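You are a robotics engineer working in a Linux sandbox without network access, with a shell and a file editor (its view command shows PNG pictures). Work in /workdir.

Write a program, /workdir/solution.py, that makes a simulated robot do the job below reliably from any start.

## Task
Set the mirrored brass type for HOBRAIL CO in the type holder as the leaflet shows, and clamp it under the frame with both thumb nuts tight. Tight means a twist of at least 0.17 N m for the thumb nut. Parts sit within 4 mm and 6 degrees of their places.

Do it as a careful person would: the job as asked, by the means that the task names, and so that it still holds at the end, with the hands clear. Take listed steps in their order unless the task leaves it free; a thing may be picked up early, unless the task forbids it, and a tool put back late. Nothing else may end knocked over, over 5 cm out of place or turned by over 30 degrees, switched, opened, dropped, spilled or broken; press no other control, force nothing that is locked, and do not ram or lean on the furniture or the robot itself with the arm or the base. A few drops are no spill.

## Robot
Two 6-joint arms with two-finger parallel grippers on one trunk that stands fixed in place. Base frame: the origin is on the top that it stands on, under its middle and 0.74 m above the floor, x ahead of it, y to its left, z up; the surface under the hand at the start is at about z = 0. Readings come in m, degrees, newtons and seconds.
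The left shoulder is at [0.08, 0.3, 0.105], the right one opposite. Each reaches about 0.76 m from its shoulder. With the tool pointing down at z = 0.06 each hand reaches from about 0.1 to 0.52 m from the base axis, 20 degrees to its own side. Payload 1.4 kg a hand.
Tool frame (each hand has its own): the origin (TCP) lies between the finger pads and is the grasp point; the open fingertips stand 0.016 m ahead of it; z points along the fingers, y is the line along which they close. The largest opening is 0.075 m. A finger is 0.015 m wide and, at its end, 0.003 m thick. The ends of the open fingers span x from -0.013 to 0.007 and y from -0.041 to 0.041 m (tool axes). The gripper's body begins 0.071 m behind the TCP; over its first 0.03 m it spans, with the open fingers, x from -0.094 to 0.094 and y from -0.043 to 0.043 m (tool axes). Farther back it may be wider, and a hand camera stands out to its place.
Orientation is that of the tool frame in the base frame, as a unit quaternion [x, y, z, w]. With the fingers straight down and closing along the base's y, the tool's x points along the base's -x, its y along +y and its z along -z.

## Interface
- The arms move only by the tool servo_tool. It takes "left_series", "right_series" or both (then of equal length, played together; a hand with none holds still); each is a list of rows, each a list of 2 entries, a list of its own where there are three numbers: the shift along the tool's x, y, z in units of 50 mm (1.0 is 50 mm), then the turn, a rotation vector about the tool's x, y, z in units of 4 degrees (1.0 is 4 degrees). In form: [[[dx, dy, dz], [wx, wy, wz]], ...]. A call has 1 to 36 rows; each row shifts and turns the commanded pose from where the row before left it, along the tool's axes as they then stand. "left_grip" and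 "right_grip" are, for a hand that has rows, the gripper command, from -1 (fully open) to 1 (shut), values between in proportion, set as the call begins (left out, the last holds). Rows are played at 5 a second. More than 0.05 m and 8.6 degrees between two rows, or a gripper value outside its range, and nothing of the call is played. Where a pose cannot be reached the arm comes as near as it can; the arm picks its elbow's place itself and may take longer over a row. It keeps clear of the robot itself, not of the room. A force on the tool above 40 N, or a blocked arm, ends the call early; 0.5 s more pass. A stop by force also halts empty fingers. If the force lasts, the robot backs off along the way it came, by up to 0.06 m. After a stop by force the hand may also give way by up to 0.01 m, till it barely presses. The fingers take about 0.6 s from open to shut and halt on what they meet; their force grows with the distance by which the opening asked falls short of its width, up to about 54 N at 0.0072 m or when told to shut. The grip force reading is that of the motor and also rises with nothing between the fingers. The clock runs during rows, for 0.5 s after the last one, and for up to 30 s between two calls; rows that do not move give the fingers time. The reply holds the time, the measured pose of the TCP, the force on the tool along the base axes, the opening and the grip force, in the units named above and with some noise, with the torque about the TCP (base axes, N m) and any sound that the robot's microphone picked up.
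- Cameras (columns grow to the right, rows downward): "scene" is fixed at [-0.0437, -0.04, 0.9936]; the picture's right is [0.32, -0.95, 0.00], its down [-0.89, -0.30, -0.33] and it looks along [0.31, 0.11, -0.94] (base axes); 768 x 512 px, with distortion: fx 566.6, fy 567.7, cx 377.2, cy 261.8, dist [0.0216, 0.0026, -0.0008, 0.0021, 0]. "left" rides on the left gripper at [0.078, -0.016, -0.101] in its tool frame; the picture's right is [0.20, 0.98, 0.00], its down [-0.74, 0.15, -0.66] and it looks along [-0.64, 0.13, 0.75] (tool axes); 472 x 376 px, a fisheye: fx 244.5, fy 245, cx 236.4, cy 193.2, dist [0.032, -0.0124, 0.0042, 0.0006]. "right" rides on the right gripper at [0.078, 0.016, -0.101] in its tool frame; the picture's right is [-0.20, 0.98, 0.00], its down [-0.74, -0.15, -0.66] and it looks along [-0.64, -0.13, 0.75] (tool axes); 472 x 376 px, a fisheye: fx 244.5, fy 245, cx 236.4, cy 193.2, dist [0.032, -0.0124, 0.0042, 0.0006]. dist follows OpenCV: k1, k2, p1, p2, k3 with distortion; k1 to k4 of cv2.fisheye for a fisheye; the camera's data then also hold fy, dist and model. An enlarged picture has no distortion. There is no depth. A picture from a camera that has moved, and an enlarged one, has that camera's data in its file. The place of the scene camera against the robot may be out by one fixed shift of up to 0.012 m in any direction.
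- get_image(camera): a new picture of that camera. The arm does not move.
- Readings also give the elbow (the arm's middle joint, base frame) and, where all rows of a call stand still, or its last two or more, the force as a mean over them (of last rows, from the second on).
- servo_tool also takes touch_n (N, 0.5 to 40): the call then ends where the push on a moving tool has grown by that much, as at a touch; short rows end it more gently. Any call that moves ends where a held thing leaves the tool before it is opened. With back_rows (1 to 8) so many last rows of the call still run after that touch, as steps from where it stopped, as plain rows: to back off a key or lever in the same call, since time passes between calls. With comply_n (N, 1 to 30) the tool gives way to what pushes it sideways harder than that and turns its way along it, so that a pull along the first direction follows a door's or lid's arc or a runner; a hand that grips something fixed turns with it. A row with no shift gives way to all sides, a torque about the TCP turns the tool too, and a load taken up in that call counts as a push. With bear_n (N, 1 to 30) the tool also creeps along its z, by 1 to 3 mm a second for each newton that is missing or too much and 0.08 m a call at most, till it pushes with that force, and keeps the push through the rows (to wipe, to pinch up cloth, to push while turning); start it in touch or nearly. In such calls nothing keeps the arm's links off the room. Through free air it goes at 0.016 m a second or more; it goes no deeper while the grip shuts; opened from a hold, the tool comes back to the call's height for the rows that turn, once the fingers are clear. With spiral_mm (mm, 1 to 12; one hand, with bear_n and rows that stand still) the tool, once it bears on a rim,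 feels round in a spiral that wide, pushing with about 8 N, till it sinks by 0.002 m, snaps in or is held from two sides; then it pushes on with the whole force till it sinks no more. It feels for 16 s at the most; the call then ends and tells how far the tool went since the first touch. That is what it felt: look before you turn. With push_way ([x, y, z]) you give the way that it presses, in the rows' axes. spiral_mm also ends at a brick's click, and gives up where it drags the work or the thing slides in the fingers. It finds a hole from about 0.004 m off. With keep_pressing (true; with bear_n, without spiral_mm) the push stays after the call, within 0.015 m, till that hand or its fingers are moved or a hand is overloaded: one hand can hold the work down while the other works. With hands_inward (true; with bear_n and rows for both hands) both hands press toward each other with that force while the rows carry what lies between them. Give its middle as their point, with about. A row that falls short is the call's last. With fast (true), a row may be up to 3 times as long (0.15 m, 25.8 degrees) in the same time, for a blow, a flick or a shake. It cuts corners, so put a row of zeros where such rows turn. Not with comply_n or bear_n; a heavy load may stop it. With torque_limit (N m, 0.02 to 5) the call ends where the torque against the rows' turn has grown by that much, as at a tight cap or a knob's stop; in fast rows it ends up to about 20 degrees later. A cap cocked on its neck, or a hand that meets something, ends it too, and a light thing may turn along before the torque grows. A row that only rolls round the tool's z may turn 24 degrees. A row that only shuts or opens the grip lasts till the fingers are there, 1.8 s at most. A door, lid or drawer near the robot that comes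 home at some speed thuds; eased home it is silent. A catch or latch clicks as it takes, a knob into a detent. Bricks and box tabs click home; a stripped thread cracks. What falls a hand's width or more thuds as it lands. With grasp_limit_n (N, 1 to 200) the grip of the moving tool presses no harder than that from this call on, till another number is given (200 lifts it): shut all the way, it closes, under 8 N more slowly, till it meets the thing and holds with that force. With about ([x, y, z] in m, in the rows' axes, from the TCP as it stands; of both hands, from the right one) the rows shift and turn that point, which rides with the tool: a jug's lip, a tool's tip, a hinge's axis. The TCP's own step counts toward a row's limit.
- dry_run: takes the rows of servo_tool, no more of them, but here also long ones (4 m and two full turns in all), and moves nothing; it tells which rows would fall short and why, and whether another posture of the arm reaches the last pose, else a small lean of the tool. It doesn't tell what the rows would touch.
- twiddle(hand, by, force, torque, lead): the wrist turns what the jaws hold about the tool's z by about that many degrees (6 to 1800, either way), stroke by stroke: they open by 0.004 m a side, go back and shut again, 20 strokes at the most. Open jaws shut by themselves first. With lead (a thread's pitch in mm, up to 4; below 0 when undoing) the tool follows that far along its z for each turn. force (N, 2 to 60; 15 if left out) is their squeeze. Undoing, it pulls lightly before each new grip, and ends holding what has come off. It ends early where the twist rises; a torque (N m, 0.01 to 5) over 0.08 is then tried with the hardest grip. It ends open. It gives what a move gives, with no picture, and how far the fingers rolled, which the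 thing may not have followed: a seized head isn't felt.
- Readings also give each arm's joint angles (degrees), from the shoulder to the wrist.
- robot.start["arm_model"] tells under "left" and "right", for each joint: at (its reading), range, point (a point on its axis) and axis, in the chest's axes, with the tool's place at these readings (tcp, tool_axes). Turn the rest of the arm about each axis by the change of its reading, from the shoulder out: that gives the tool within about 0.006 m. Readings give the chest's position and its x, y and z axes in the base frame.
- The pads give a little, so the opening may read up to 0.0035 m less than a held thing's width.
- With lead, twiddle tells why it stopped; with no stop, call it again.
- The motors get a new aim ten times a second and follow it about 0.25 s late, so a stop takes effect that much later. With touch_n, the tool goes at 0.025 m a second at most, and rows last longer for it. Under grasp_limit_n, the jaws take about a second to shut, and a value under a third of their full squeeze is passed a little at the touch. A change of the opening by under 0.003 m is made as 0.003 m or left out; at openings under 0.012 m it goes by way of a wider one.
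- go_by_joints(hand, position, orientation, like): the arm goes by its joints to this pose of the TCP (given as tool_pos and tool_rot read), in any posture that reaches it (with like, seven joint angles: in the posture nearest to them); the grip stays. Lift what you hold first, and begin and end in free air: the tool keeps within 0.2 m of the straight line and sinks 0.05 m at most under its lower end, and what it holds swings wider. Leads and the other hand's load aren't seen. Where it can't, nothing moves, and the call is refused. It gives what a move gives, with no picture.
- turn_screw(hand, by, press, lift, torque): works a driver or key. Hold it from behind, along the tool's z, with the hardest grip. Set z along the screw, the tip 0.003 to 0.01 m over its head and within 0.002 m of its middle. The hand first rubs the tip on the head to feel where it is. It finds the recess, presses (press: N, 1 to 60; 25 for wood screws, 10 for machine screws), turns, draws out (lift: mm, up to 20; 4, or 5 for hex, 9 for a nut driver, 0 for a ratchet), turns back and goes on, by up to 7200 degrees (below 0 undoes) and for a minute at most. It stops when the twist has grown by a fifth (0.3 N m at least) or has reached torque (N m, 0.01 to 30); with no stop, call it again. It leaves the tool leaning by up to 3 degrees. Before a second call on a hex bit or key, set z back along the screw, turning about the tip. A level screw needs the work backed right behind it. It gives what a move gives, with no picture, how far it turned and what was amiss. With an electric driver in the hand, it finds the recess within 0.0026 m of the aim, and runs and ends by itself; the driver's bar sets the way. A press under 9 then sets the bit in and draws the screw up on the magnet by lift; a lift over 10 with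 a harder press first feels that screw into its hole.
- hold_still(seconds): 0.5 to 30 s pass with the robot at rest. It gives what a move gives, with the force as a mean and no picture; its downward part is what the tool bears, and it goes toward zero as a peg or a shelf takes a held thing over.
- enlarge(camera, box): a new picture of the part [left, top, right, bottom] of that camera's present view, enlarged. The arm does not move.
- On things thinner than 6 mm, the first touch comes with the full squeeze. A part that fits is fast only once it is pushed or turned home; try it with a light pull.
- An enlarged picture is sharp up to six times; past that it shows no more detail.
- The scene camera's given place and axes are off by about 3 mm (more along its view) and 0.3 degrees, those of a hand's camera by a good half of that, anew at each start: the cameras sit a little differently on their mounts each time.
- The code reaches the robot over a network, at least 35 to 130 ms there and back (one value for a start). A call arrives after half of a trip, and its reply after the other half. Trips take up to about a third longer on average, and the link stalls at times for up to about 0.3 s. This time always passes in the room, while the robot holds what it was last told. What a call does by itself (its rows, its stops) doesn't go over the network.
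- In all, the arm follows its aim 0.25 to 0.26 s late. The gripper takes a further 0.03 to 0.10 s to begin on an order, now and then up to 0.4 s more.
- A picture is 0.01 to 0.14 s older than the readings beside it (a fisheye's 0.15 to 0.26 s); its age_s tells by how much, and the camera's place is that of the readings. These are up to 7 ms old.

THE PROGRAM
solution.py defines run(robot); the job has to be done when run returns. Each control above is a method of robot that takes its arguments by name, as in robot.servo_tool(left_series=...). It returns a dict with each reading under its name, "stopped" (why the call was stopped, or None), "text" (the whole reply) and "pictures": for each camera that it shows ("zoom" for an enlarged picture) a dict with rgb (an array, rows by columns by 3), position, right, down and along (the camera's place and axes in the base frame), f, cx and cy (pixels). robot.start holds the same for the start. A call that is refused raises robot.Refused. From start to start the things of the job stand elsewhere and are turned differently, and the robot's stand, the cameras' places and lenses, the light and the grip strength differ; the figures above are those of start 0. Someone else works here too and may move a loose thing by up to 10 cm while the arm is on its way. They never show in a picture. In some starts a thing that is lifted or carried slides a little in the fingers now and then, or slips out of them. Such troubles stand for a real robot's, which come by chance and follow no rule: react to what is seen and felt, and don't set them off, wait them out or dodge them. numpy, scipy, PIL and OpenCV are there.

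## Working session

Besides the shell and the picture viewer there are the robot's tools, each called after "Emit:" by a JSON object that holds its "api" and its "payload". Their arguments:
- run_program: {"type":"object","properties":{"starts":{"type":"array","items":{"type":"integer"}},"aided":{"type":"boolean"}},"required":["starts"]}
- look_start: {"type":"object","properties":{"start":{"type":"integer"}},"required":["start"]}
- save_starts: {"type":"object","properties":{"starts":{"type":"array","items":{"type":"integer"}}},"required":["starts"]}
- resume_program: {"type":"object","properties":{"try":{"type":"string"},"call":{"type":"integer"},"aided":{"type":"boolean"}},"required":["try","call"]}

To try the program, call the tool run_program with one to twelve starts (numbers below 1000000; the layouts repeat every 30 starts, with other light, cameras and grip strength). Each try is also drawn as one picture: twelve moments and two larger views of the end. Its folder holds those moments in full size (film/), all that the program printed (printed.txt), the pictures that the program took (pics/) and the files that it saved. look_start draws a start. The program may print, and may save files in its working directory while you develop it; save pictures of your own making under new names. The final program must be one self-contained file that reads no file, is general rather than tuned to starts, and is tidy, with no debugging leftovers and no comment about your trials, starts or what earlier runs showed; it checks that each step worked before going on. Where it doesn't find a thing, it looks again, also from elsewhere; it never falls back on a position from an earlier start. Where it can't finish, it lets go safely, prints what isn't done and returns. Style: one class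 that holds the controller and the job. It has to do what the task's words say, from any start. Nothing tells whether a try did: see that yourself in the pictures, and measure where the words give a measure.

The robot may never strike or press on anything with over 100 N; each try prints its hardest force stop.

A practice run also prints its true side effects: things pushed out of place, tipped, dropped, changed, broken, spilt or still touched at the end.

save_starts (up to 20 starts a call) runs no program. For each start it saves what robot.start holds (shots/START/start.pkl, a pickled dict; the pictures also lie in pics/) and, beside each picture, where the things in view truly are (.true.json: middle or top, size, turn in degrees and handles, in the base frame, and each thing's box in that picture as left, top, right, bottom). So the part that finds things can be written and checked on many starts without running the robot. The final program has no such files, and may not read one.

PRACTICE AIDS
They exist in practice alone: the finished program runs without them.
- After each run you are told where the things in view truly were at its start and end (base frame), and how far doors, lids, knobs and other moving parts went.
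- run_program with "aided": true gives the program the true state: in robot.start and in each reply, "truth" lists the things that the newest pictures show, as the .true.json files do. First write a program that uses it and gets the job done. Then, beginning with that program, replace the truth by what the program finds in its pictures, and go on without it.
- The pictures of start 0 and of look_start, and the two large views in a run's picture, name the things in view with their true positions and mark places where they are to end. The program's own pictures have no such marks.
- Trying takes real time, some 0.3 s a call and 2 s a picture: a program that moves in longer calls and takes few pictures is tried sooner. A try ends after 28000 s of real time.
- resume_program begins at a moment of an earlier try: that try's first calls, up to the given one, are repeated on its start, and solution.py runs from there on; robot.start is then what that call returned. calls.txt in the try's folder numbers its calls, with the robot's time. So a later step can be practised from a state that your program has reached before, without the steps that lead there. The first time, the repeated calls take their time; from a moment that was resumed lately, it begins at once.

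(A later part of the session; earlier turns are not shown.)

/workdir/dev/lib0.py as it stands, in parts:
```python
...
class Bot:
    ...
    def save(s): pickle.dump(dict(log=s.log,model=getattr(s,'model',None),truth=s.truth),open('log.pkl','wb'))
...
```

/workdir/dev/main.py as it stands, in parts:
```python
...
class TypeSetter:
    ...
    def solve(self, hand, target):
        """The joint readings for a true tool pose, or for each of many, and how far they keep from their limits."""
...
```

Emit:
{"api": "run_program", "payload": {"starts": [45], "aided": true}}

```text
start 45: the program ran to its end; ended at 17 s after 6 calls; force stops 0; side effects: none; picture: runs/062_start45/film.png
truly, at the start (base frame, m): type holder middle [0.261, 0.118, 0.03], turned -94.0 degrees; letter h block middle [0.311, -0.132, 0.024], turned 77.0 degrees; letter o block middle [0.228, 0.502, 0.024], turned -98.0 degrees; letter b block middle [0.404, -0.132, 0.024], turned -103.0 degrees; letter r block middle [0.422, 0.538, 0.024], turned 89.0 degrees; letter a block middle [0.223, 0.405, 0.024], turned 50.0 degrees; letter i block middle [0.328, -0.001, 0.024], turned 173.0 degrees; letter l block middle [0.402, 0.028, 0.024], turned -116.0 degrees; spacer block middle [0.29, 0.435, 0.024], turned -90.0 degrees; letter c block middle [0.276, -0.092, 0.024], turned 29.0 degrees; letter o block middle [0.464, 0.271, 0.024], turned -144.0 degrees; clamp frame middle [0.38, 0.19, 0.024], turned -90.0 degrees; thumb nut middle [0.455, 0.167, 0.02], turned -157.0 degrees; thumb nut middle [0.393, -0.027, 0.02], turned -47.0 degrees; type board middle [0.345, 0.19, 0.01], turned -90.0 degrees; blue t-shirt middle [0.282, -0.419, 0.032], its own corners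 (two of the hem, then the upper outer ends) [[0.361, -0.415, 0.001], [0.289, -0.423, 0.001], [0.233, -0.321, 0.001], [0.337, -0.496, 0.001]], the middle of its top edge [0.198, -0.397, 0.005], 20% lying open
truly, at the end (base frame, m): type holder middle [0.261, 0.118, 0.03], turned -94.0 degrees; letter o block middle [0.228, 0.502, 0.024], turned -98.0 degrees; letter b block middle [0.404, -0.132, 0.024], turned -103.0 degrees; letter r block middle [0.422, 0.538, 0.024], turned 89.0 degrees; letter a block middle [0.223, 0.405, 0.024], turned 50.0 degrees; letter i block middle [0.328, -0.001, 0.024], turned 173.0 degrees; letter l block middle [0.402, 0.028, 0.024], turned -116.0 degrees; spacer block middle [0.29, 0.435, 0.024], turned -90.0 degrees; letter o block middle [0.464, 0.271, 0.024], turned -144.0 degrees; clamp frame middle [0.38, 0.19, 0.024], turned -90.0 degrees; thumb nut middle [0.455, 0.167, 0.02], turned -157.0 degrees; thumb nut middle [0.393, -0.027, 0.02], turned -47.0 degrees; blue t-shirt middle [0.282, -0.419, 0.032], its own corners (two of the hem, then the upper outer ends) [[0.361, -0.415, 0.001], [0.289, -0.423, 0.001], [0.233, -0.321, 0.001], [0.337, -0.496, 0.001]], the middle of its top edge [0.198, -0.397, 0.005], 20% lying open
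right [ 270. -664.  160.] -> [ 404. -400.  140.] [-16.  25.  70.  80.  90.   0.] [0.1851, -0.3361, 0.3451] stopped in row 12 (right hand): the arm was blocked (forearm on something outside); the commanded pose is now the measured one [1.8, -0.5, 1.1]
[[  60. -300.   64.]
 [  79. -306.  105.]
 [ 185. -336.  345.]
 [ 425. -405.  383.]
 [ 469. -418.  313.]
 [ 434. -408.  274.]] t: 3.2
left_tool_pos: [0.3971, 0.2963, 0.1102]
left_tool_rot: [-0.001, 1.0, -0.002, -0.01]
left_force: [0.4, -0.1, -0.1]
left_wrist_torque: [-0.02, -0.01, -0.02]
left_grip_width: 0.0749
left_finger_force: 0.0
left_joint angles: [0.4, 25.6, 0.0, 76.6, 79.0, 89.6, 0.5]
left_elbow: [0.1939, 0.299, 0.34
left [-56. 619. 160.] -> [-56. 620. 158.] [-110.    5.   92.   62.   90.   -0.] [0.0461, 0.3402, 0.368] None [-0.1, 0.6, -0.3]
[ 332. -306.  261.] None
[ 299. -330.  301.] None
```

```bash
cd /workdir && python3 - <<'E'
from PIL import Image
ims=[Image.open(f).convert('RGB') for f in ['runs/062_start45/look0.png','runs/062_start45/look1.png']]
c=Image.new('RGB',(944,376))
for i,m in enumerate(ims): c.paste(m.rotate(180),(472*i,0))
c.save('dev/a.png')
import pickle,glob,numpy as np
s=pickle.load(open(glob.glob('shots/*/start.pkl')[0],'rb'))
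m=s['arm_model']['right']; print(m)
E
```

```text
{'at': [0.36, 26.65, 0.0, 73.48, 81.88, 89.82, 0.45], 'range': [[-148.0, 173.0], [-88.0, 118.0], [0.0, 0.0], [2.0, 175.0], [-88.0, 88.0], [2.0, 178.0], [-118.0, 118.0]], 'point': [[0.06, -0.3, -0.0409], [0.08, -0.2998, 0.0], [0.08, -0.2998, 0.0], [0.1984, -0.2991, 0.236], [0.4501, -0.2975, 0.252], [0.487, -0.2973, 0.1766], [0.4463, -0.2975, 0.1427]], 'axis': [[0.0, 0.0, 1.0], [-0.0063, 1.0, 0.0], [0.0, 0.0, 0.0], [-0.0063, 1.0, 0.0], [-0.0063, 1.0, 0.0], [-0.9994, -0.0063, 0.0351], [-0.0351, 0.0029, -0.9994]], 'slides': [False, False, False, False, False, False, False], 'tcp': [0.3977, -0.297, 0.0134], 'tool_axes': [[-0.9994, 0.0016, 0.0351], [0.0017, 1.0, 0.0028], [-0.0351, 0.0029, -0.9994]]}
```

View /workdir/dev/a.png

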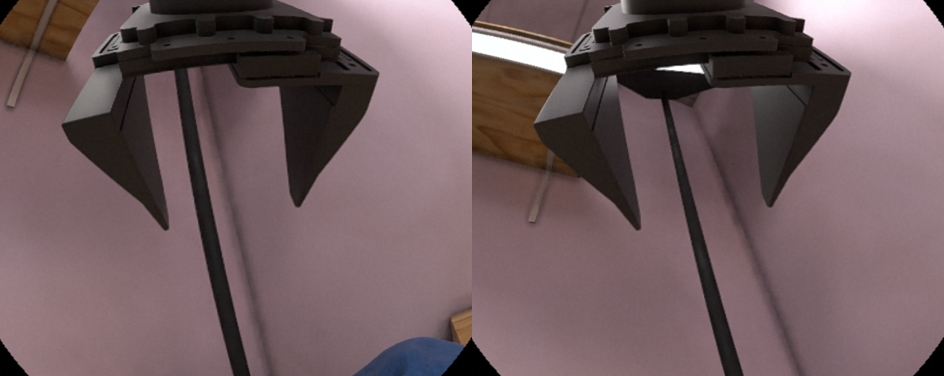

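```bash
cd /workdir && ls runs/062_start45/pics; python3 - <<'E'
import json,glob,numpy as np,cv2
from PIL import Image
fs=sorted(glob.glob('runs/062_start45/pics/*right.json'))[1:]
pts=[[(183,80),(208,220),(238,370)],[(668-472,110),(697-472,230),(733-472,370)]]
N=[];D=[]
for f,P in zip(fs,pts):
    c=json.load(open(f)); K=np.array([[c['f'],0,c['cx']],[0,c['fy'],c['cy']],[0,0,1]])
    u=np.array([[471-x,375-y] for x,y in P],float)[None]
    r=cv2.fisheye.undistortPoints(u,K,np.array(c['dist'],float))[0]
    R=np.array([c['right'],c['down'],c['along']]); rays=np.c_[r,np.ones(3)]@R
    b=np.degrees(np.arctan2(rays[:,1],rays[:,0])); print(c['position'],b.round(1),np.degrees(np.arctan2(rays[:,2],np.hypot(*rays[:,:2].T))).round())
    n=np.array([-np.sin(np.radians(b.mean())),np.cos(np.radians(b.mean()))]); N.append(n); D.append(n@c['position'][:2])
print(np.linalg.solve(N,D))
E
```

```text
000_left.json
000_left.png
000_right.json
000_right.png
000_scene.json
000_scene.png
005_right.json
005_right.png
008_right.json
008_right.png
[0.2605, -0.2052, 0.2233] [-45.2 -46.3 -46.1] [ 46.  13. -22.]
[0.226, -0.2674, 0.2157] [-32.6 -34.5 -35.1] [63. 35.  2.]
[ 0.50088871 -0.45323915]
```

```bash
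cd /workdir && python3 - <<'E'
import json,glob,numpy as np,cv2
fs=sorted(glob.glob('runs/062_start45/pics/*right.json'))[1:]
pts=[[(207,110),(235,240),(266,370)],[(720-472,140),(760-472,255),(800-472,370)]]
N=[];D=[]
for f,P in zip(fs,pts):
    c=json.load(open(f)); K=np.array([[c['f'],0,c['cx']],[0,c['fy'],c['cy']],[0,0,1]])
    u=np.array([[471-x,375-y] for x,y in P],float)[None]
    r=cv2.fisheye.undistortPoints(u,K,np.array(c['dist'],float))[0]
    R=np.array([c['right'],c['down'],c['along']]); rays=np.c_[r,np.ones(3)]@R
    b=np.degrees(np.arctan2(rays[:,1],rays[:,0])); print(b.round(1))
    n=np.array([-np.sin(np.radians(b.mean())),np.cos(np.radians(b.mean()))]); N.append(n); D.append(n@c['position'][:2])
print(np.linalg.solve(N,D))
E
cat dev/t_veil2.py; ls shots | tr '\n' ' '; grep -h "t-shirt" -A3 shots/*/pics/000_scene.true.json 2>/dev/null | head -5
```

```text
[-51.1 -51.7 -52.3]
[-50.7 -48.7 -48.3]
[ 1.21231212 -1.41110473]
import sys,glob,json; sys.path.insert(0,'/workdir/dev')
from harness import *
for n in (7,34,65,92,104,106,108):
    st=pickle.load(open(f'shots/{n}/start.pkl','rb')); s=TypeSetter(Record(start=st))
    T=json.load(open(f'shots/{n}/pics/000_scene.true.json')); T=T if isinstance(T,list) else T.get('things',T)
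    eye=s.camera_pose(s.scene.lens)[:3,3]; h='left' if eye[1]>0 else 'right'
    for name in ('holder','frame'):
        t=[t for t in T if NAMES[name]==t['name']]
        P=pose([*np.array(t[0]['centre'][:2])*1000,12+8*(name=='frame')],[0,0,t[0]['yaw']]); sh=s.shapes[name]
        pts=carry(P,sh.points[s.facing(sh,carry(inverse(P),eye))]); R=[]
        for b in (-50,-20,0,20,40,60,85,110):
            for r in (170,220,340,420):
                j,sl=s.solve(h,s.parking(h,b,r))
                if sl>4: R.append((round(1-hidden(pts,eye,s.limbs(h,j)).mean(),2),b,r))
        R.sort(reverse=True)
        if [r for r in R if r[1]==60 and r[2]==340][0][0]<.9: print(n,name,[tuple(map(float,r)) for r in R[:5]])
0 1 10 100 101 102 103 104 105 106 107 108 109 11 12 13 14 15 16 17 18 19 2 3 30 31 32 33 34 35 36 37 38 39 4 40 41 42 43 44 45 46 47 48 49 5 6 60 61 62 63 64 65 66 67 68 69 7 70 71 72 73 74 75 76 77 78 79 8 9 90 91 92 93 94 95 96 97 98 99 {"time_s": 0.0, "things": [{"name": "type holder", "centre": [0.192, 0.244, 0.03], "size": [0.261, 0.056, 0.036], "yaw": 107.0, "tilt": 0, "foot_top_z": [0.012, 0.048], "box": [223, 256, 349, 293]}, {"name": "letter h block", "centre": [0.193, -0.185, 0.024], "size": [0.018, 0.022, 0.025], "yaw": -17.0, "tilt": 0, "foot_top_z": [0.012, 0.037], "box": [499, 342, 517, 359]}, {"name": "letter o block", "centre": [0.322, 0.369, 0.024], "size": [0.02, 0.022, 0.025], "yaw": -70.0, "tilt": 0, "foot_top_z": [0.012, 0.037], "box": [233, 185, 246, 199]}, {"name": "letter b block", "centre": [0.385, -0.223, 0.024], "size": [0.016, 0.022, 0.025], "yaw": -55.0, "tilt": 0, "foot_top_z": [0.012, 0.037], "box": [549, 249, 564, 265]}, {"name": "letter r block", "centre": [0.383, 0.391, 0.024], "size": [0.017, 0.022, 0.025], "yaw": 51.0, "tilt": 0, "foot_top_z":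 [0.012, 0.037], "box": [234, 153, 250, 170]}, {"name": "letter a block", "centre": [0.29, 0.28, 0.024], "size": [0.022, 0.022, 0.025], "yaw": -90.0, "tilt": 0, "foot_top_z": [0.012, 0.037], "box": [269, 212, 286, 230]}, {"name": "letter i block", "centre": [0.302, 0.118, 0.024], "size": [0.012, 0.022, 0.025], "yaw": -47.0, "tilt": 0, "foot_top_z": [0.012, 0.037], "box": [357, 233, 367, 250]}, {"name": "letter l block", "centre": [0.425, -0.069, 0.024], "size": [0.014, 0.022, 0.025], "yaw": -108.0, "tilt": 0, "foot_top_z": [0.012, 0.037], "box": [472, 204, 486, 221]}, {"name": "spacer block", "centre": [0.29, 0.335, 0.024], "size": [0.013, 0.022, 0.023], "yaw": -90.0, "tilt": 0, "foot_top_z": [0.012, 0.035], "box": [243, 204, 256, 220]}, {"name": "letter c block", "centre": [0.282, -0.284, 0.024], "size": [0.019, 0.022, 0.025], "yaw": 66.0, "tilt": 0, "foot_top_z": [0.012, 0.037], "box": [568, 311, 588, 330]}, {"name": "letter o block", "centre": [0.431, 0.247, 0.024], "size": [0.02, 0.022, 0.025], "yaw": 80.0, "tilt": 0, "foot_top_z": [0.012, 0.037], "box": [313, 153, 328, 171]}, {"name": "clamp frame", "centre": [0.38, 0.09, 0.024], "size": [0.257, 0.05, 0.008], "yaw": -90.0, "tilt": 0, "foot_top_z": [0.02, 0.028], "box": [320, 176, 460, 241]}, {"name": "thumb nut", "centre": [0.431, 0.177, 0.02], "size": [0.024, 0.024, 0.015], "yaw": -98.0, "tilt": 0, "foot_top_z": [0.012, 0.027], "box": [349, 166, 362, 179]}, {"name": "thumb nut", "centre": [0.333, -0.109, 0.02], "size": [0.024, 0.024, 0.015], "yaw": -6.0, "tilt": 0, "foot_top_z": [0.012, 0.027], "box": [480, 256, 494, 271]}, {"name": "type board", "centre": [0.345, 0.09, 0.01], "size": [0.84, 0.33, 0.02], "yaw": -90.0, "tilt": 0, "foot_top_z": [0.0, 0.02], "box": [140, 103, 626, 388]}, {"name": "blue t-shirt", "centre":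 [0.282, -0.519, 0.032], "corners": [[0.183, -0.475, 0.002], [0.353, -0.619, 0.004], [0.383, -0.57, 0.004], [0.235, -0.402, 0.008]], "top_z": 0.111, "own_corners": [[0.361, -0.515, 0.001], [0.289, -0.523, 0.001], [0.233, -0.421, 0.001], [0.337, -0.596, 0.001]], "lies_open": 0.2, "neck": [0.198, -0.497, 0.005], "box": [653, 319, 776, 421]}]}
--
{"time_s": 0.0, "things": [{"name": "type holder", "centre": [0.238, 0.018, 0.03], "size": [0.261, 0.056, 0.036], "yaw": -108.0, "tilt": 0, "foot_top_z": [0.012, 0.048], "box": [305, 258, 425, 421]}, {"name": "letter h block", "centre": [0.195, -0.214, 0.024], "size": [0.018, 0.022, 0.025], "yaw": -19.0, "tilt": 0, "foot_top_z": [0.012, 0.037], "box": [458, 452, 480, 478]}, {"name": "letter o block", "centre": [0.319, 0.417, 0.024], "size": [0.02, 0.022, 0.025], "yaw": -143.0, "tilt": 0, "foot_top_z": [0.012, 0.037], "box": [219, 154, 235, 172]}, {"name": "letter b block", "centre": [0.428, -0.162, 0.024], "size": [0.016, 0.022, 0.025], "yaw": -102.0, "tilt": 0, "foot_top_z": [0.012, 0.037], "box": [530, 313, 549, 334]}, {"name": "letter r block", "centre": [0.406, 0.411, 0.024], "size": [0.017, 0.022, 0.025], "yaw": -139.0, "tilt": 0, "foot_top_z": [0.012, 0.037], "box": [259, 131, 274, 146]}, {"name": "letter a block", "centre": [0.2, 0.303, 0.024], "size": [0.022, 0.022, 0.025], "yaw": -160.0, "tilt": 0, "foot_top_z": [0.012, 0.037], "box": [206, 231, 226, 253]}, {"name": "letter i block", "centre": [0.493, 0.01, 0.024], "size": [0.012, 0.022, 0.025], "yaw": -126.0, "tilt": 0, "foot_top_z": [0.012, 0.037], "box": [466, 224, 482, 240]}, {"name": "letter l block", "centre": [0.448, 0.112, 0.024], "size": [0.014, 0.022, 0.025], "yaw": -32.0, "tilt": 0, "foot_top_z": [0.012, 0.037], "box": [402, 205, 414, 225]}, {"name": "spacer block",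 "centre": [0.185, 0.338, 0.024], "size": [0.013, 0.022, 0.023], "yaw": -98.0, "tilt": 0, "foot_top_z": [0.012, 0.035], "box": [186, 226, 204, 245]}, {"name": "letter c block", "centre": [0.34, -0.208, 0.024], "size": [0.019, 0.022, 0.025], "yaw": 144.0, "tilt": 0, "foot_top_z": [0.012, 0.037], "box": [521, 373, 541, 396]}, {"name": "letter o block", "centre": [0.491, 0.097, 0.024], "size": [0.02, 0.022, 0.025], "yaw": 173.0, "tilt": 0, "foot_top_z": [0.012, 0.037], "box": [423, 194, 441, 216]}, {"name": "clamp frame", "centre": [0.38, 0.09, 0.024], "size": [0.257, 0.05, 0.008], "yaw": -90.0, "tilt": 0, "foot_top_z": [0.02, 0.028], "box": [322, 195, 464, 306]}, {"name": "thumb nut", "centre": [0.439, 0.197, 0.02], "size": [0.024, 0.024, 0.015], "yaw": 96.0, "tilt": 0, "foot_top_z": [0.012, 0.027], "box": [359, 184, 374, 199]}, {"name": "thumb nut", "centre": [0.412, -0.079, 0.02], "size": [0.024, 0.024, 0.015], "yaw": 61.0, "tilt": 0, "foot_top_z": [0.012, 0.027], "box": [480, 289, 496, 306]}, {"name": "type board", "centre": [0.345, 0.09, 0.01], "size": [0.84, 0.33, 0.02], "yaw": -90.0, "tilt": 0, "foot_top_z": [0.0, 0.02], "box": [167, 92, 649, 508]}, {"name": "blue t-shirt", "centre": [0.282, -0.519, 0.032], "corners": [[0.183, -0.475, 0.002], [0.353, -0.619, 0.004], [0.383, -0.57, 0.004], [0.235, -0.402, 0.008]], "top_z": 0.111, "own_corners": [[0.361, -0.515, 0.001], [0.289, -0.523, 0.001], [0.233, -0.421, 0.001], [0.337, -0.596, 0.001]], "lies_open": 0.2, "neck": [0.198, -0.497, 0.005], "box": [641, 518, 759, 527]}]}
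--
{"time_s": 0.0, "things": [{"name": "type holder", "centre": [0.239, 0.081, 0.03], "size": [0.261, 0.056, 0.036], "yaw": -110.0, "tilt": 0, "foot_top_z": [0.012, 0.048], "box": [284, 208, 376, 334]}, {"name": "letter h block", "centre": [0.319, -0.278, 0.024], "size": [0.018, 0.022, 0.025], "yaw": 91.0, "tilt": 0, "foot_top_z": [0.012, 0.037]}, {"name": "letter o block", "centre": [0.267, 0.438, 0.024], "size": [0.02, 0.022, 0.025], "yaw": -85.0, "tilt": 0, "foot_top_z": [0.012, 0.037], "box": [205, 151, 222, 168]}, {"name": "letter b block", "centre": [0.413, -0.238, 0.024], "size": [0.016, 0.022, 0.025], "yaw": 0.0, "tilt": 0, "foot_top_z": [0.012, 0.037]}, {"name": "letter r block", "centre": [0.345, 0.475, 0.024], "size": [0.017, 0.022, 0.025], "yaw": 29.0, "tilt": 0, "foot_top_z": [0.012, 0.037], "box": [225, 123, 239, 138]}, {"name": "letter a block", "centre": [0.219, 0.312, 0.024], "size": [0.022, 0.022, 0.025], "yaw": -144.0, "tilt": 0, "foot_top_z": [0.012, 0.037], "box": [228, 197, 243, 214]}, {"name": "letter i block", "centre": [0.466, -0.113, 0.024], "size": [0.012, 0.022, 0.025], "yaw": 12.0, "tilt": 0, "foot_top_z": [0.012, 0.037], "box": [483, 241, 498, 258]}, {"name": "letter l block", "centre": [0.352, -0.062, 0.024], "size": [0.014, 0.022, 0.025], "yaw": -167.0, "tilt": 0, "foot_top_z": [0.012, 0.037], "box": [422, 264, 436, 281]}, {"name": "spacer block", "centre": [0.172, 0.339, 0.024], "size": [0.013, 0.022, 0.023], "yaw": -35.0, "tilt": 0, "foot_top_z": [0.012, 0.035], "box": [201, 204, 212, 221]}, {"name": "letter c block", "centre": [0.181, -0.183, 0.024], "size": [0.019, 0.022, 0.025], "yaw": 113.0, "tilt": 0, "foot_top_z": [0.012, 0.037], "box": [412, 375, 428, 395]}, {"name": "letter o block", "centre": [0.331, 0.277, 0.024], "size": [0.02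, 0.022, 0.025], "yaw": -113.0, "tilt": 0, "foot_top_z": [0.012, 0.037], "box": [283, 173, 298, 191]}, {"name": "clamp frame", "centre": [0.365, 0.1, 0.024], "size": [0.257, 0.05, 0.008], "yaw": -90.0, "tilt": 0, "foot_top_z": [0.02, 0.028], "box": [311, 176, 428, 268]}, {"name": "thumb nut", "centre": [0.45, 0.147, 0.02], "size": [0.024, 0.024, 0.015], "yaw": -71.0, "tilt": 0, "foot_top_z": [0.012, 0.027], "box": [373, 177, 385, 188]}, {"name": "thumb nut", "centre": [0.446, 0.215, 0.02], "size": [0.024, 0.024, 0.015], "yaw": -72.0, "tilt": 0, "foot_top_z": [0.012, 0.027], "box": [347, 160, 359, 172]}, {"name": "type board", "centre": [0.33, 0.1, 0.01], "size": [0.84, 0.33, 0.02], "yaw": -90.0, "tilt": 0, "foot_top_z": [0.0, 0.02], "box": [151, 90, 575, 450]}, {"name": "blue t-shirt", "centre": [0.282, -0.519, 0.032], "corners": [[0.183, -0.475, 0.002], [0.353, -0.619, 0.004], [0.383, -0.57, 0.004], [0.235, -0.402, 0.008]], "top_z": 0.111, "own_corners": [[0.361, -0.515, 0.001], [0.289, -0.523, 0.001], [0.233, -0.421, 0.001], [0.337, -0.596, 0.001]], "lies_open": 0.2, "neck": [0.198, -0.497, 0.005], "box": [556, 432, 734, 528]}]}
```

```bash
cd /workdir && wc -l src/*.py && cat src/d_find.py
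```

```text
   358 src/a_head.py
   199 src/b_arm.py
   281 src/c_vision.py
   372 src/d_find.py
   362 src/e_plan.py
   188 src/f_job.py
   109 src/g_nuts.py
   142 src/h_run.py
  2011 total
    def calibrate_arm(self, hand):
        """Learns an arm's errors from varied views of the holder and the frame, afresh if later views don't bear them out."""
        arm, marks = self.arms[hand], [part for part in (self.frame, self.holder) if part.seat is None and part.pose is not None]
        options = [(target, self.solve(hand, target)[0]) for part in marks for end in (-80, 0, 80)
                   for target in self.vantages(hand, carry(part.pose, [end, 0, 0]), (110, 130), 15)]
        visited, good, bad = [self.joints(hand)], 0, 0
        while options and good < 8 and len(visited) < 25:
            if good == 0:
                arm.errors, arm.spread = np.zeros(12), np.diag(ARM_ERRORS ** 2)
            novelty = [min(np.linalg.norm((joints - other) * [2, 2, 2, 2, 2, 1]) for other in visited) for _, joints in options]
            target, joints = options.pop(np.argsort(novelty)[-1 if good else min(4 * len(visited) - 4, len(options) // 2)])
            visited.append(joints)
            self.travel(hand, target, 110)
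            for part in marks:
                view = self.shoot(hand, carry(part.pose, part.shape.corners * [1.1, 1.8, 1]))
                found = view and self.locate(view, part, part.pose, 1.5, 0.3)
                if found and found.share > 0.45 and found.score > (0.68 if good else 0.77) and found.strain < 6:
                    self.absorb(found)
                    good += 1
                elif found and found.share > 0.45 and good:
                    bad += 1
            if bad > good + 1:
                good, bad = 0, 0
        return good >= 4

    def calibrate(self):
        for hand, arm in self.arms.items():
            self.make_way(hand)
            self.grip(hand, 75)
            self.travel(hand, pointing_down([280, 250 * arm.side, 120], 0), 120)
            self.calibrate_mount(hand)
            self.grip(hand, 30)
            self.calibrate_arm(hand)

    def vantages(self, hand, point, heights, margin=6):
        """Tool poses from which the hand's camera has a clear view of a point."""
        for yaw, lean, height in itertools.product(range(-180, 180, 30), (0, 20), heights):
            target = pointing_down([0, 0, height], yaw, lean)
            eye = carry(target, self.arms[hand].mount[:3, 3])
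            ahead = (eye[2] - point[2]) * np.tan(np.radians(lean * 0.6 + 12))
            target[:2, 3] = point[:2] - eye[:2] - rotation([0, 0, yaw])[:2, 0] * ahead
            if self.feasible(hand, target, 40, margin):
                yield target

    def nearest(self, hand, targets):
        """One of the tool poses that take the least turning of the joints; None if there is none."""
        return min(targets, default=None,
                   key=lambda target: np.linalg.norm(self.solve(hand, target)[0] - self.joints(hand)) + 30 * self.random.random())

    # ---- The bench ----

    def parking(self, hand, bearing=60, radius=320):
        """A high tool pose at a bearing outward from the arm's base."""
        arm = self.arms[hand]
        place = arm.points[0] * [1, 1, 0] + rotation([0, 0, bearing * arm.side]) @ [radius, 0, 160]
        return pointing_down(place, bearing * arm.side, 22)

    def park(self, hand, target=None):
        target = self.parking(hand) if target is None else target
        if np.linalg.norm(difference(target, self.tool(hand))[:3]) > 30:
            self.travel(hand, target, 140)

    def make_way(self, hand):
        """Takes the other hand aside."""
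        other = HANDS[1 - HANDS.index(hand)]
        place, side = self.tool(other)[:3, 3], self.arms[other].side
        if place[1] * side < 450 or place[2] < 130 or self.state[other + "_elbow"][1] * side < 0.285:
            self.park(other)

    def unveil(self, points):
        """Takes both arms to where they hide the fewest of the points from the scene camera; tells which then show."""
        eye, shown = self.camera_pose(self.scene.lens)[:3, 3], np.ones(len(points), bool)
        for hand in sorted(HANDS, key=lambda hand: abs(self.tool(hand)[1, 3])):
            stands = [*itertools.product((60, 85, 110, 40, 20, -20), (220, 340)), (40, 420), (60, 420)]
            options = [self.parking(hand, bearing, radius) for bearing, radius in stands]
            veils = [hidden(points, eye, self.limbs(hand, self.solve(hand, target)[0])) for target in options]
            best = int(np.argmin([veil.sum() for veil in veils]))
            self.park(hand, options[best])
            shown &= ~veils[best]
        return shown

    def find_board(self):
        """Finds the board in scene pictures that between them show all of the bench."""
        shape, middle, views, layers = board_shape(), np.array([300.0, 0, BOARD_TOP]), [], 0
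        unseen = np.array(list(itertools.product(range(130, 520, 30), range(-450, 550, 30), [BOARD_TOP])))
        while len(views) < 3 and len(unseen) > 8:
            unseen = unseen[~self.unveil(unseen)]
            views.append(self.shoot("scene", box_corners((60, -520, 0), (560, 620, 0))))
            maps = self.edge_maps(views[-1], middle, 750, 4)
            maps.layers = layers = np.maximum(layers, maps.layers * ~hidden(maps.points, maps.eye, views[-1].blockers))
        start = self.sweep(maps, shape, pose(middle), np.arange(70, 110, 0.7), 250)[0][1]
        fits = [self.fit(view, shape, start, self.view_spread(view, start, 6, 1), view.blockers) for view in views]
        best = max((found for found in fits if found and found.score > 0.3), key=lambda found: found.score * found.share, default=None)
        if best is not None:
            self.board = self.levelled(best.pose, BOARD_TOP)
        return best is not None

    def find_long(self, part):
        """Finds the holder or the frame through the scene camera, with the arms at one place after another."""
        grid = carry(self.board, list(itertools.product(range(-270, 271, 30), range(-120, 211, 30), [10])))
        guesses = [(pose(self.board[:3, 3] + [0, 0, raised]), 300) for raised in ((0,) if part is self.holder else (FRAME_REST, 0))]
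        part.askew, wanted = part.trace is not None, grid
        if part.askew:
            guesses += [(pose(part.trace + [0, 0, raised], [roll, 0, 0]), 130)
                        for raised, roll in ((33, 0), (12, 25), (12, -25), (33, 25), (33, -25), (18, 47), (18, -47))]
        for attempt, share in enumerate((0.75, 0.55, 0.55, 0.45, 0.3)):
            self.unveil(wanted)
            view = self.shoot("scene", grid)
            fits = [found for guess, radius in guesses for found in self.long_fits(view, part, guess, radius)]
            finds = [self.confirm(part, rough) for rough in sorted(fits, key=lambda found: -found.score - 0.2 * found.share)[:4]]
            best = max((found for found in finds if found), key=lambda found: found.score + 0.2 * found.share, default=None)
            if best is not None and best.share > share:
                part.raised = best.guess[2, 3] - BOARD_TOP
                part.pose = self.settled(part, best.pose) if part.askew else self.levelled(self.absorb(best), best.guess[2, 3])
                return True
            wanted = grid[self.random.random(len(grid)) < 0.03] if best is None or attempt == 1 else carry(best.pose, part.shape.points)
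        return False

    def confirm(self, part, rough):
        """A close fit of a long part where a rough one has it; None if that doesn't bear it out."""
        guess = rough.pose if part.askew else self.levelled(rough.pose, rough.guess[2, 3])
        view = self.shoot("scene", carry(guess, part.shape.corners * [1.1, 1.5, 1]))
        found = view and self.locate(view, part, guess, 4, 0.5)
        return found if found and found.score > max(0.55, 0.7 - 0.2 * found.share) and (part.askew or self.tells_apart(part, found)) else None

    def long_fits(self, view, part, guess, radius):
        """Rough fits of a long part at the likeliest places in a picture, within a radius of a guess."""
        (shape, members), starts = self.assembly(part), []
        maps = self.edge_maps(view, guess[:3, 3] + [0, 0, shape.plane], radius + 160, 2.5)
        self.blank(maps, carry(self.board, box_corners((-600, -600, 0), (600, -BOARD_SIZE[1] / 2, 0))), 0)
        for _, start in self.sweep(maps, shape, guess, np.arange(0, 180, 1.5), radius, 3):
            if len(starts) < radius // 100 and all(np.linalg.norm(start[:3, 3] - other[:3, 3]) > 35 for other in starts):
                starts.append(start)
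        occluders = view.blockers + self.obstacles(*members) * part.askew
        fits = [self.fit(view, shape, start, self.view_spread(view, start, 5, 1.5, part.askew), occluders) for start in starts]
        return [found for found in fits if found is not None]

    def tells_apart(self, part, found):
        """Whether a fit shows this long part and not its look-alike: the frame is the one with the bare board inside."""
        other = self.frame if part is self.holder else self.holder
        if other.pose is not None and other.seat is None and np.linalg.norm(other.pose[:2, 3] - found.pose[:2, 3]) < 40:
            return False
        view = found.view
        rival = self.fit(view, other.shape, found.pose, self.view_spread(view, found.pose, 5, 0.5) + np.diag([0, 0, 30, 0, 0, 0]),
                         view.blockers, pose([0, 0, part.shape.plane - other.shape.plane]) @ found.pose)
        return other.seat is not None or rival is None or rival.score < found.score

    @staticmethod
    def levelled(where, height):
        """A long part's pose laid flat at a height, with its x axis toward the robot's left."""
        return pose([*where[:2, 3], height], [0, 0, heading(where[:3, 0]) % 180])

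    def off_board(self, points):
        """How far points lie beyond the board's edge; negative on the board."""
        return (abs(carry(inverse(self.board), points)[..., :2]) - np.array(BOARD_SIZE) / 2).max(-1)

    def floors(self, point):
        """The heights that the surface at a point may have: the board's, the table's or, at the edge, either."""
        outside = self.off_board(point)
        return [BOARD_TOP] * int(outside < 12) + [0.0] * int(outside > -6)

    def surroundings(self):
        """The leaflet behind the board and the robot's own posts and base plates, as solids."""
        edge = -BOARD_SIZE[1] / 2 - 6
        leaflet = [(x, y, z) for x in (-600, 600) for y, z in ((edge, -20), (edge - 130, 300), (edge - 400, 300), (edge - 400, -20))]
        bases = [arm.points[0] * [1, 1, 0] for arm in self.arms.values()]
        posts = [np.vstack([circle(0, 42, z, 8) for z in (-20, 150)]) + base for base in bases + [np.zeros(3)]]
        plates = [box_corners((-36, -100, -20), (36, 100, 12)) + base for base in bases]
        return [solid(corners) for corners in [carry(self.board, leaflet)] + posts + plates]

    def feasible(self, hand, target, opening, margin):
        """Whether the arm reaches a pose and keeps a margin to the surroundings there."""
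        if self.solve(hand, target)[1] < 5:
            return False
        return clearance(carry(target, hand_points(opening)), self.walls).min() > margin

    # ---- Loose parts ----

    def judge(self, found):
        """Rates a fit from 0 to about 1, by its edges, its colour and its letter."""
        shape, view = found.shape, found.view
        merit = found.score + 0.08 * (shape.name == "nut")
        middle = shape.corners.mean(0)
        points = carry(found.pose, middle + (shape.points[found.shown] - middle) * 0.7)
        colours = self.sample(view, self.project(view, points)[0][None])[0]
        golden = (colours[:, 0] - colours[:, 2] > 0.3).mean()
        if shape.glyph is not None and found.pose[2, 2] > 0.8:
            merit = 0.6 * merit + 0.45 * self.glyph_match(view, shape, found.pose, view.blockers)
        # Steel may mirror the wooden table, so a golden tint counts only a little against it.
        return merit - (max(0, 0.6 - golden) if shape.brass else 0.15 * golden)

    def explained(self, found):
        """The share of the picture's edges on and around a fitted part that its model accounts for."""
        shape, view, cell = found.shape, found.view, 3
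        middle = carry(found.pose, shape.corners).mean(0)
        centre, scale = self.project(view, middle)[0], view.focal / np.linalg.norm(middle - view.pose[:3, 3]) / cell
        patch = self.sample(view, np.dstack(np.meshgrid(*[np.arange(-75, 76)] * 2)) * scale + centre)
        slopes = [cv2.Sobel(cv2.GaussianBlur(patch, (0, 0), 0.8), cv2.CV_32F, i, 1 - i) for i in (0, 1)]
        power = np.sqrt(sum((slope ** 2).mean(2) for slope in slopes)).clip(0.12, 0.5) - 0.12

        def cells(points):
            return np.int32((self.project(view, carry(found.pose, points))[0] - centre) / scale + 75.5)

        area, lines = np.zeros((2, 151, 151), np.uint8)
        cv2.fillConvexPoly(area, cv2.convexHull(cells(shape.corners * 1.25 - shape.corners.mean(0) * 0.25)), 1)
        ends = [cells((shape.points + shape.runs * side)[found.shown]) for side in (-0.5, 0.5)]
        cv2.polylines(lines, np.stack(ends, 1), False, 1, 5)
        return (power * lines).sum() / ((power * (area | lines)).sum() + 1e-6)

    def identify(self, view, maps, centres, kinds, askew):
        """The part, out of (shape, way of lying) kinds, that best explains the edges near one of the centres."""
        trials = []
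        for centre, (shape, rest) in itertools.product(centres, kinds):
            upright = rest[2, 2] > 0.99
            yaws = np.arange(0, (shape.period or 1) if upright else 360, 12 if askew else 7.5)
            for rank, (score, start) in enumerate(self.sweep(maps, shape, pose(centre) @ rest, yaws, 11)[:3]):
                if upright and shape.glyph is not None:
                    score = 0.8 * score + 0.15 * self.glyph_match(view, shape, start, [])
                trials.append((score - 0.04 * rank * (not upright), shape, start))
        trials.sort(key=lambda trial: -trial[0])
        fixed, fits = self.obstacles(*self.loose()), []
        for score, shape, start in trials[:24 if askew else 8]:
            found = score > 0.2 and self.fit(view, shape, start, self.view_spread(view, start, 1.2, 4, askew), view.blockers + fixed)
            if found and found.share > 0.6 and clearance(carry(found.pose, shape.corners).mean(0)[None], fixed)[0] > 1:
                found.merit = self.judge(found)
                found.rating = found.merit + 0.5 * self.explained(found)
                fits.append(found)
        return max(fits, key=lambda found: found.rating + 0.06 * (found.pose[2, 2] > 0.8), default=None)

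    def convincing(self, found, askew):
        """Whether a fit shows a real part; askew, off the board and where a hand once met nothing, it takes more."""
        middle = carry(found.pose, found.shape.corners).mean(0)
        if clearance(middle[None], self.walls)[0] < 6:
            return False
        doubt = 0.1 * sum(np.linalg.norm((middle - place)[:2]) < 15 for place in self.phantoms)
        if found.view.camera == "scene":
            return found.merit > 0.56 + doubt
        return found.rating > (1.19 if askew else 1.03 if self.off_board(middle) < -5 else 1.11) + doubt

    def footings(self, eye, point, askew):
        """Where a part seen toward a point would be: its place on the floor, or its middle on whatever the sight meets."""
        ray = (point - eye) / (point[2] - eye[2])
        if askew:
            middles = eye + np.outer(np.arange(70, 8, -1) - eye[2], ray)
            room = np.minimum(clearance(middles, self.obstacles(*self.loose())), middles[:, 2] - BOARD_TOP * (self.off_board(middles) < 0))
            return [middles[np.argmax(room < 9.5)]]
        middles = [(eye + ray * (floor + 15 - eye[2]), floor) for floor in (BOARD_TOP, 0.0)]
        return [np.r_[middle[:2], floor] for middle, floor in middles if floor in self.floors(middle)]

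    def spot(self, view, centre, radius, manner):
        """The small parts, not yet known, that a picture shows lying in a manner within a square around centre."""
        kinds, askew = self.kinds(manner), manner == "askew"
        if view is None or not kinds:
            return []
        maps = self.edge_maps(view, np.r_[centre[:2], BOARD_TOP + 22], radius + 45, 1.0)
        fixtures = [carry(where, part.shape.corners) for part in (self.holder, self.frame) if (where := self.whereabouts(part)) is not None]
        for corners in view.hulls[:3] + ([] if askew else fixtures + self.rests):
            self.blank(maps, corners, 2.5)
        sums = np.array([cv2.blur(layer, (24, 24)) for layer in maps.layers])
        busy = np.minimum(sums[:4], sums[4:]).max(0)
        ground, (rows, columns) = maps.points, np.indices(busy.shape)
        busy[busy < maximum_filter(busy, 9)] = 0
        busy[(abs(ground - centre)[..., :2] > radius).any(-1) | (carry(inverse(self.board), ground)[..., 1] < -BOARD_SIZE[1] / 2)] = 0

        def strike(shape, where, reach):
            column, row = self.cast(maps, carry(where, shape.corners).mean(0))
            busy[np.hypot(rows - row, columns - column) < reach] = 0

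        for part in self.loose():
            if part.pose is not None:
                strike(part.shape, part.pose, 20)
        finds = []
        for _ in range(14):
            peak = np.unravel_index(busy.argmax(), busy.shape)
            if busy[peak] < 0.035:
                break
            centres = [place for place in self.footings(maps.eye, ground[peak], askew)
                       if not hidden(place[None] + [0, 0, 15], maps.eye, view.blockers)[0]]
            found = self.identify(view, maps, centres, kinds, askew)
            busy[np.hypot(rows - peak[0], columns - peak[1]) < 15] = 0
            if found and self.convincing(found, askew):
                finds.append(found)
                strike(found.shape, found.pose, 24)
        return finds

    def loose(self):
        return [part for part in self.blocks + self.nuts if part.seat is None]

    def tiles(self, size, margin):
        """The middles of squares that cover the board, and the table around it by a margin."""
        low, high = np.array(BOARD_SIZE) / -2 - [margin, 0], np.array(BOARD_SIZE) / 2 + margin
        ranges = [np.linspace(a + size / 2, b - size / 2, int(np.ceil((b - a) / size))) for a, b in zip(low, high)]
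        return carry(self.board, list(itertools.product(*ranges, [0])))

    def kinds(self, manner):
        """The (shape, way of lying) pairs to look for: all loose parts upright, missing ones flat, lost ones askew."""
        parts = [part for part in self.loose() if manner == "upright" or part.pose is None and (manner == "flat" or part.trace is not None)]
        ways = {"upright": lambda shape: shape.rests[:1], "askew": tumbles,
                "flat": lambda shape: shape.rests[:len(shape.rests) - 2 * (shape.period == 180)]}[manner]
        return [(shape, way) for shape in {part.shape.name: part.shape for part in parts}.values() for way in ways(shape)]

    def clues(self):
        """Yields places worth a close look, each with whether a part may lie askew there."""
        unseen, tried = self.tiles(30, 110), []
        traces = [part.trace for part in self.loose() if part.pose is None and part.trace is not None]
        perches = [carry(part.pose, [x, 0, 0]) for part in (self.frame, self.holder) for x in (-90, 0, 90)
                   if traces and part.seat is None and part.pose is not None]
        perches.sort(key=lambda place: np.linalg.norm(place - traces[0]))

        def fresh(views, manner):
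            finds = [found for view in views for found in self.spot(*view, manner)]
            places = [(found.merit < 0.68, carry(found.pose, found.shape.corners).mean(0)) for found in finds]
            for _, place in sorted(places, key=lambda entry: (entry[0], entry[1][1])):
                known = [carry(part.pose, part.shape.corners).mean(0) for part in self.loose() if part.pose is not None]
                if all(np.linalg.norm((place - other)[:2]) > 22 for other in known + tried):
                    tried.append(place)
                    yield place, False

        yield from [(trace, False) for trace in traces]
        for attempt in range(3):
            shown = self.unveil(unseen + [0, 0, 12])
            views = [(self.shoot("scene", centre + box_corners((-115, -115, 0), (115, 115, 20))), centre, 108)
                     for centre in self.tiles(200, 110) if (abs(unseen[shown] - centre).max(1) < 100).any()]
            yield from fresh(views, "upright")
            if sum(part.pose is None for part in self.loose()) < 3:
                yield from fresh(views, "flat")
            if attempt == 0:
                yield from [(place, True) for place in traces + perches]
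            unseen = unseen[~shown]
            if not len(unseen):
                break
        yield from [(place, True) for place in perches + sorted(self.tiles(130, 110), key=lambda centre: centre[1])]

    @staticmethod
    def nearer_first(point):
        return HANDS if point[1] > 0 else HANDS[::-1]

    def inspect(self, centre, askew):
        """Takes a close look at a place with the nearer hand that can, and notes the parts that show there."""
        centre = np.r_[centre[:2], BOARD_TOP]
        for hand in self.nearer_first(centre):
            target = self.nearest(hand, self.vantages(hand, centre, (120,), 12))
            if target is not None and self.arms[hand].load is None:
                self.make_way(hand)
                self.grip(hand, 75)
                self.travel(hand, target, 120)
                return self.take_stock(hand, centre, 75, askew)

    def take_stock(self, hand, centre, radius, askew=False):
        """Gives the places of the new parts that this hand's camera shows around centre to parts of their kinds."""
        view = self.shoot(hand, centre + box_corners((-radius - 10, -radius - 10, 0), (radius + 10, radius + 10, 25)))
        for manner in ("upright", "flat", "askew")[:2 + askew]:
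            for found in sorted(self.spot(view, centre, radius, manner), key=lambda found: -found.rating):
                twins = sorted((part for part in self.loose() if part.shape is found.shape), key=lambda part: part.pose is not None)
                if twins[0].pose is None or (len(twins) == 1 and manner == "upright" and found.merit > 0.85):
                    twins[0].askew = manner == "askew"
                    twins[0].pose = self.settled(twins[0], found.pose)

    @staticmethod
    def lose(part, place=None):
        """Forgets a part's pose, but not the place to look for it first."""
        place = carry(part.pose, part.shape.corners).mean(0) if place is None else place
        part.pose, part.trace = None, np.r_[place[:2], BOARD_TOP]

    def search(self, *parts):
        """Looks for small parts until all are known; tells whether they are."""
        for place, askew in self.clues():
            self.inspect(place, askew)
            if all(part.pose is not None for part in parts):
                return True
        return False
```

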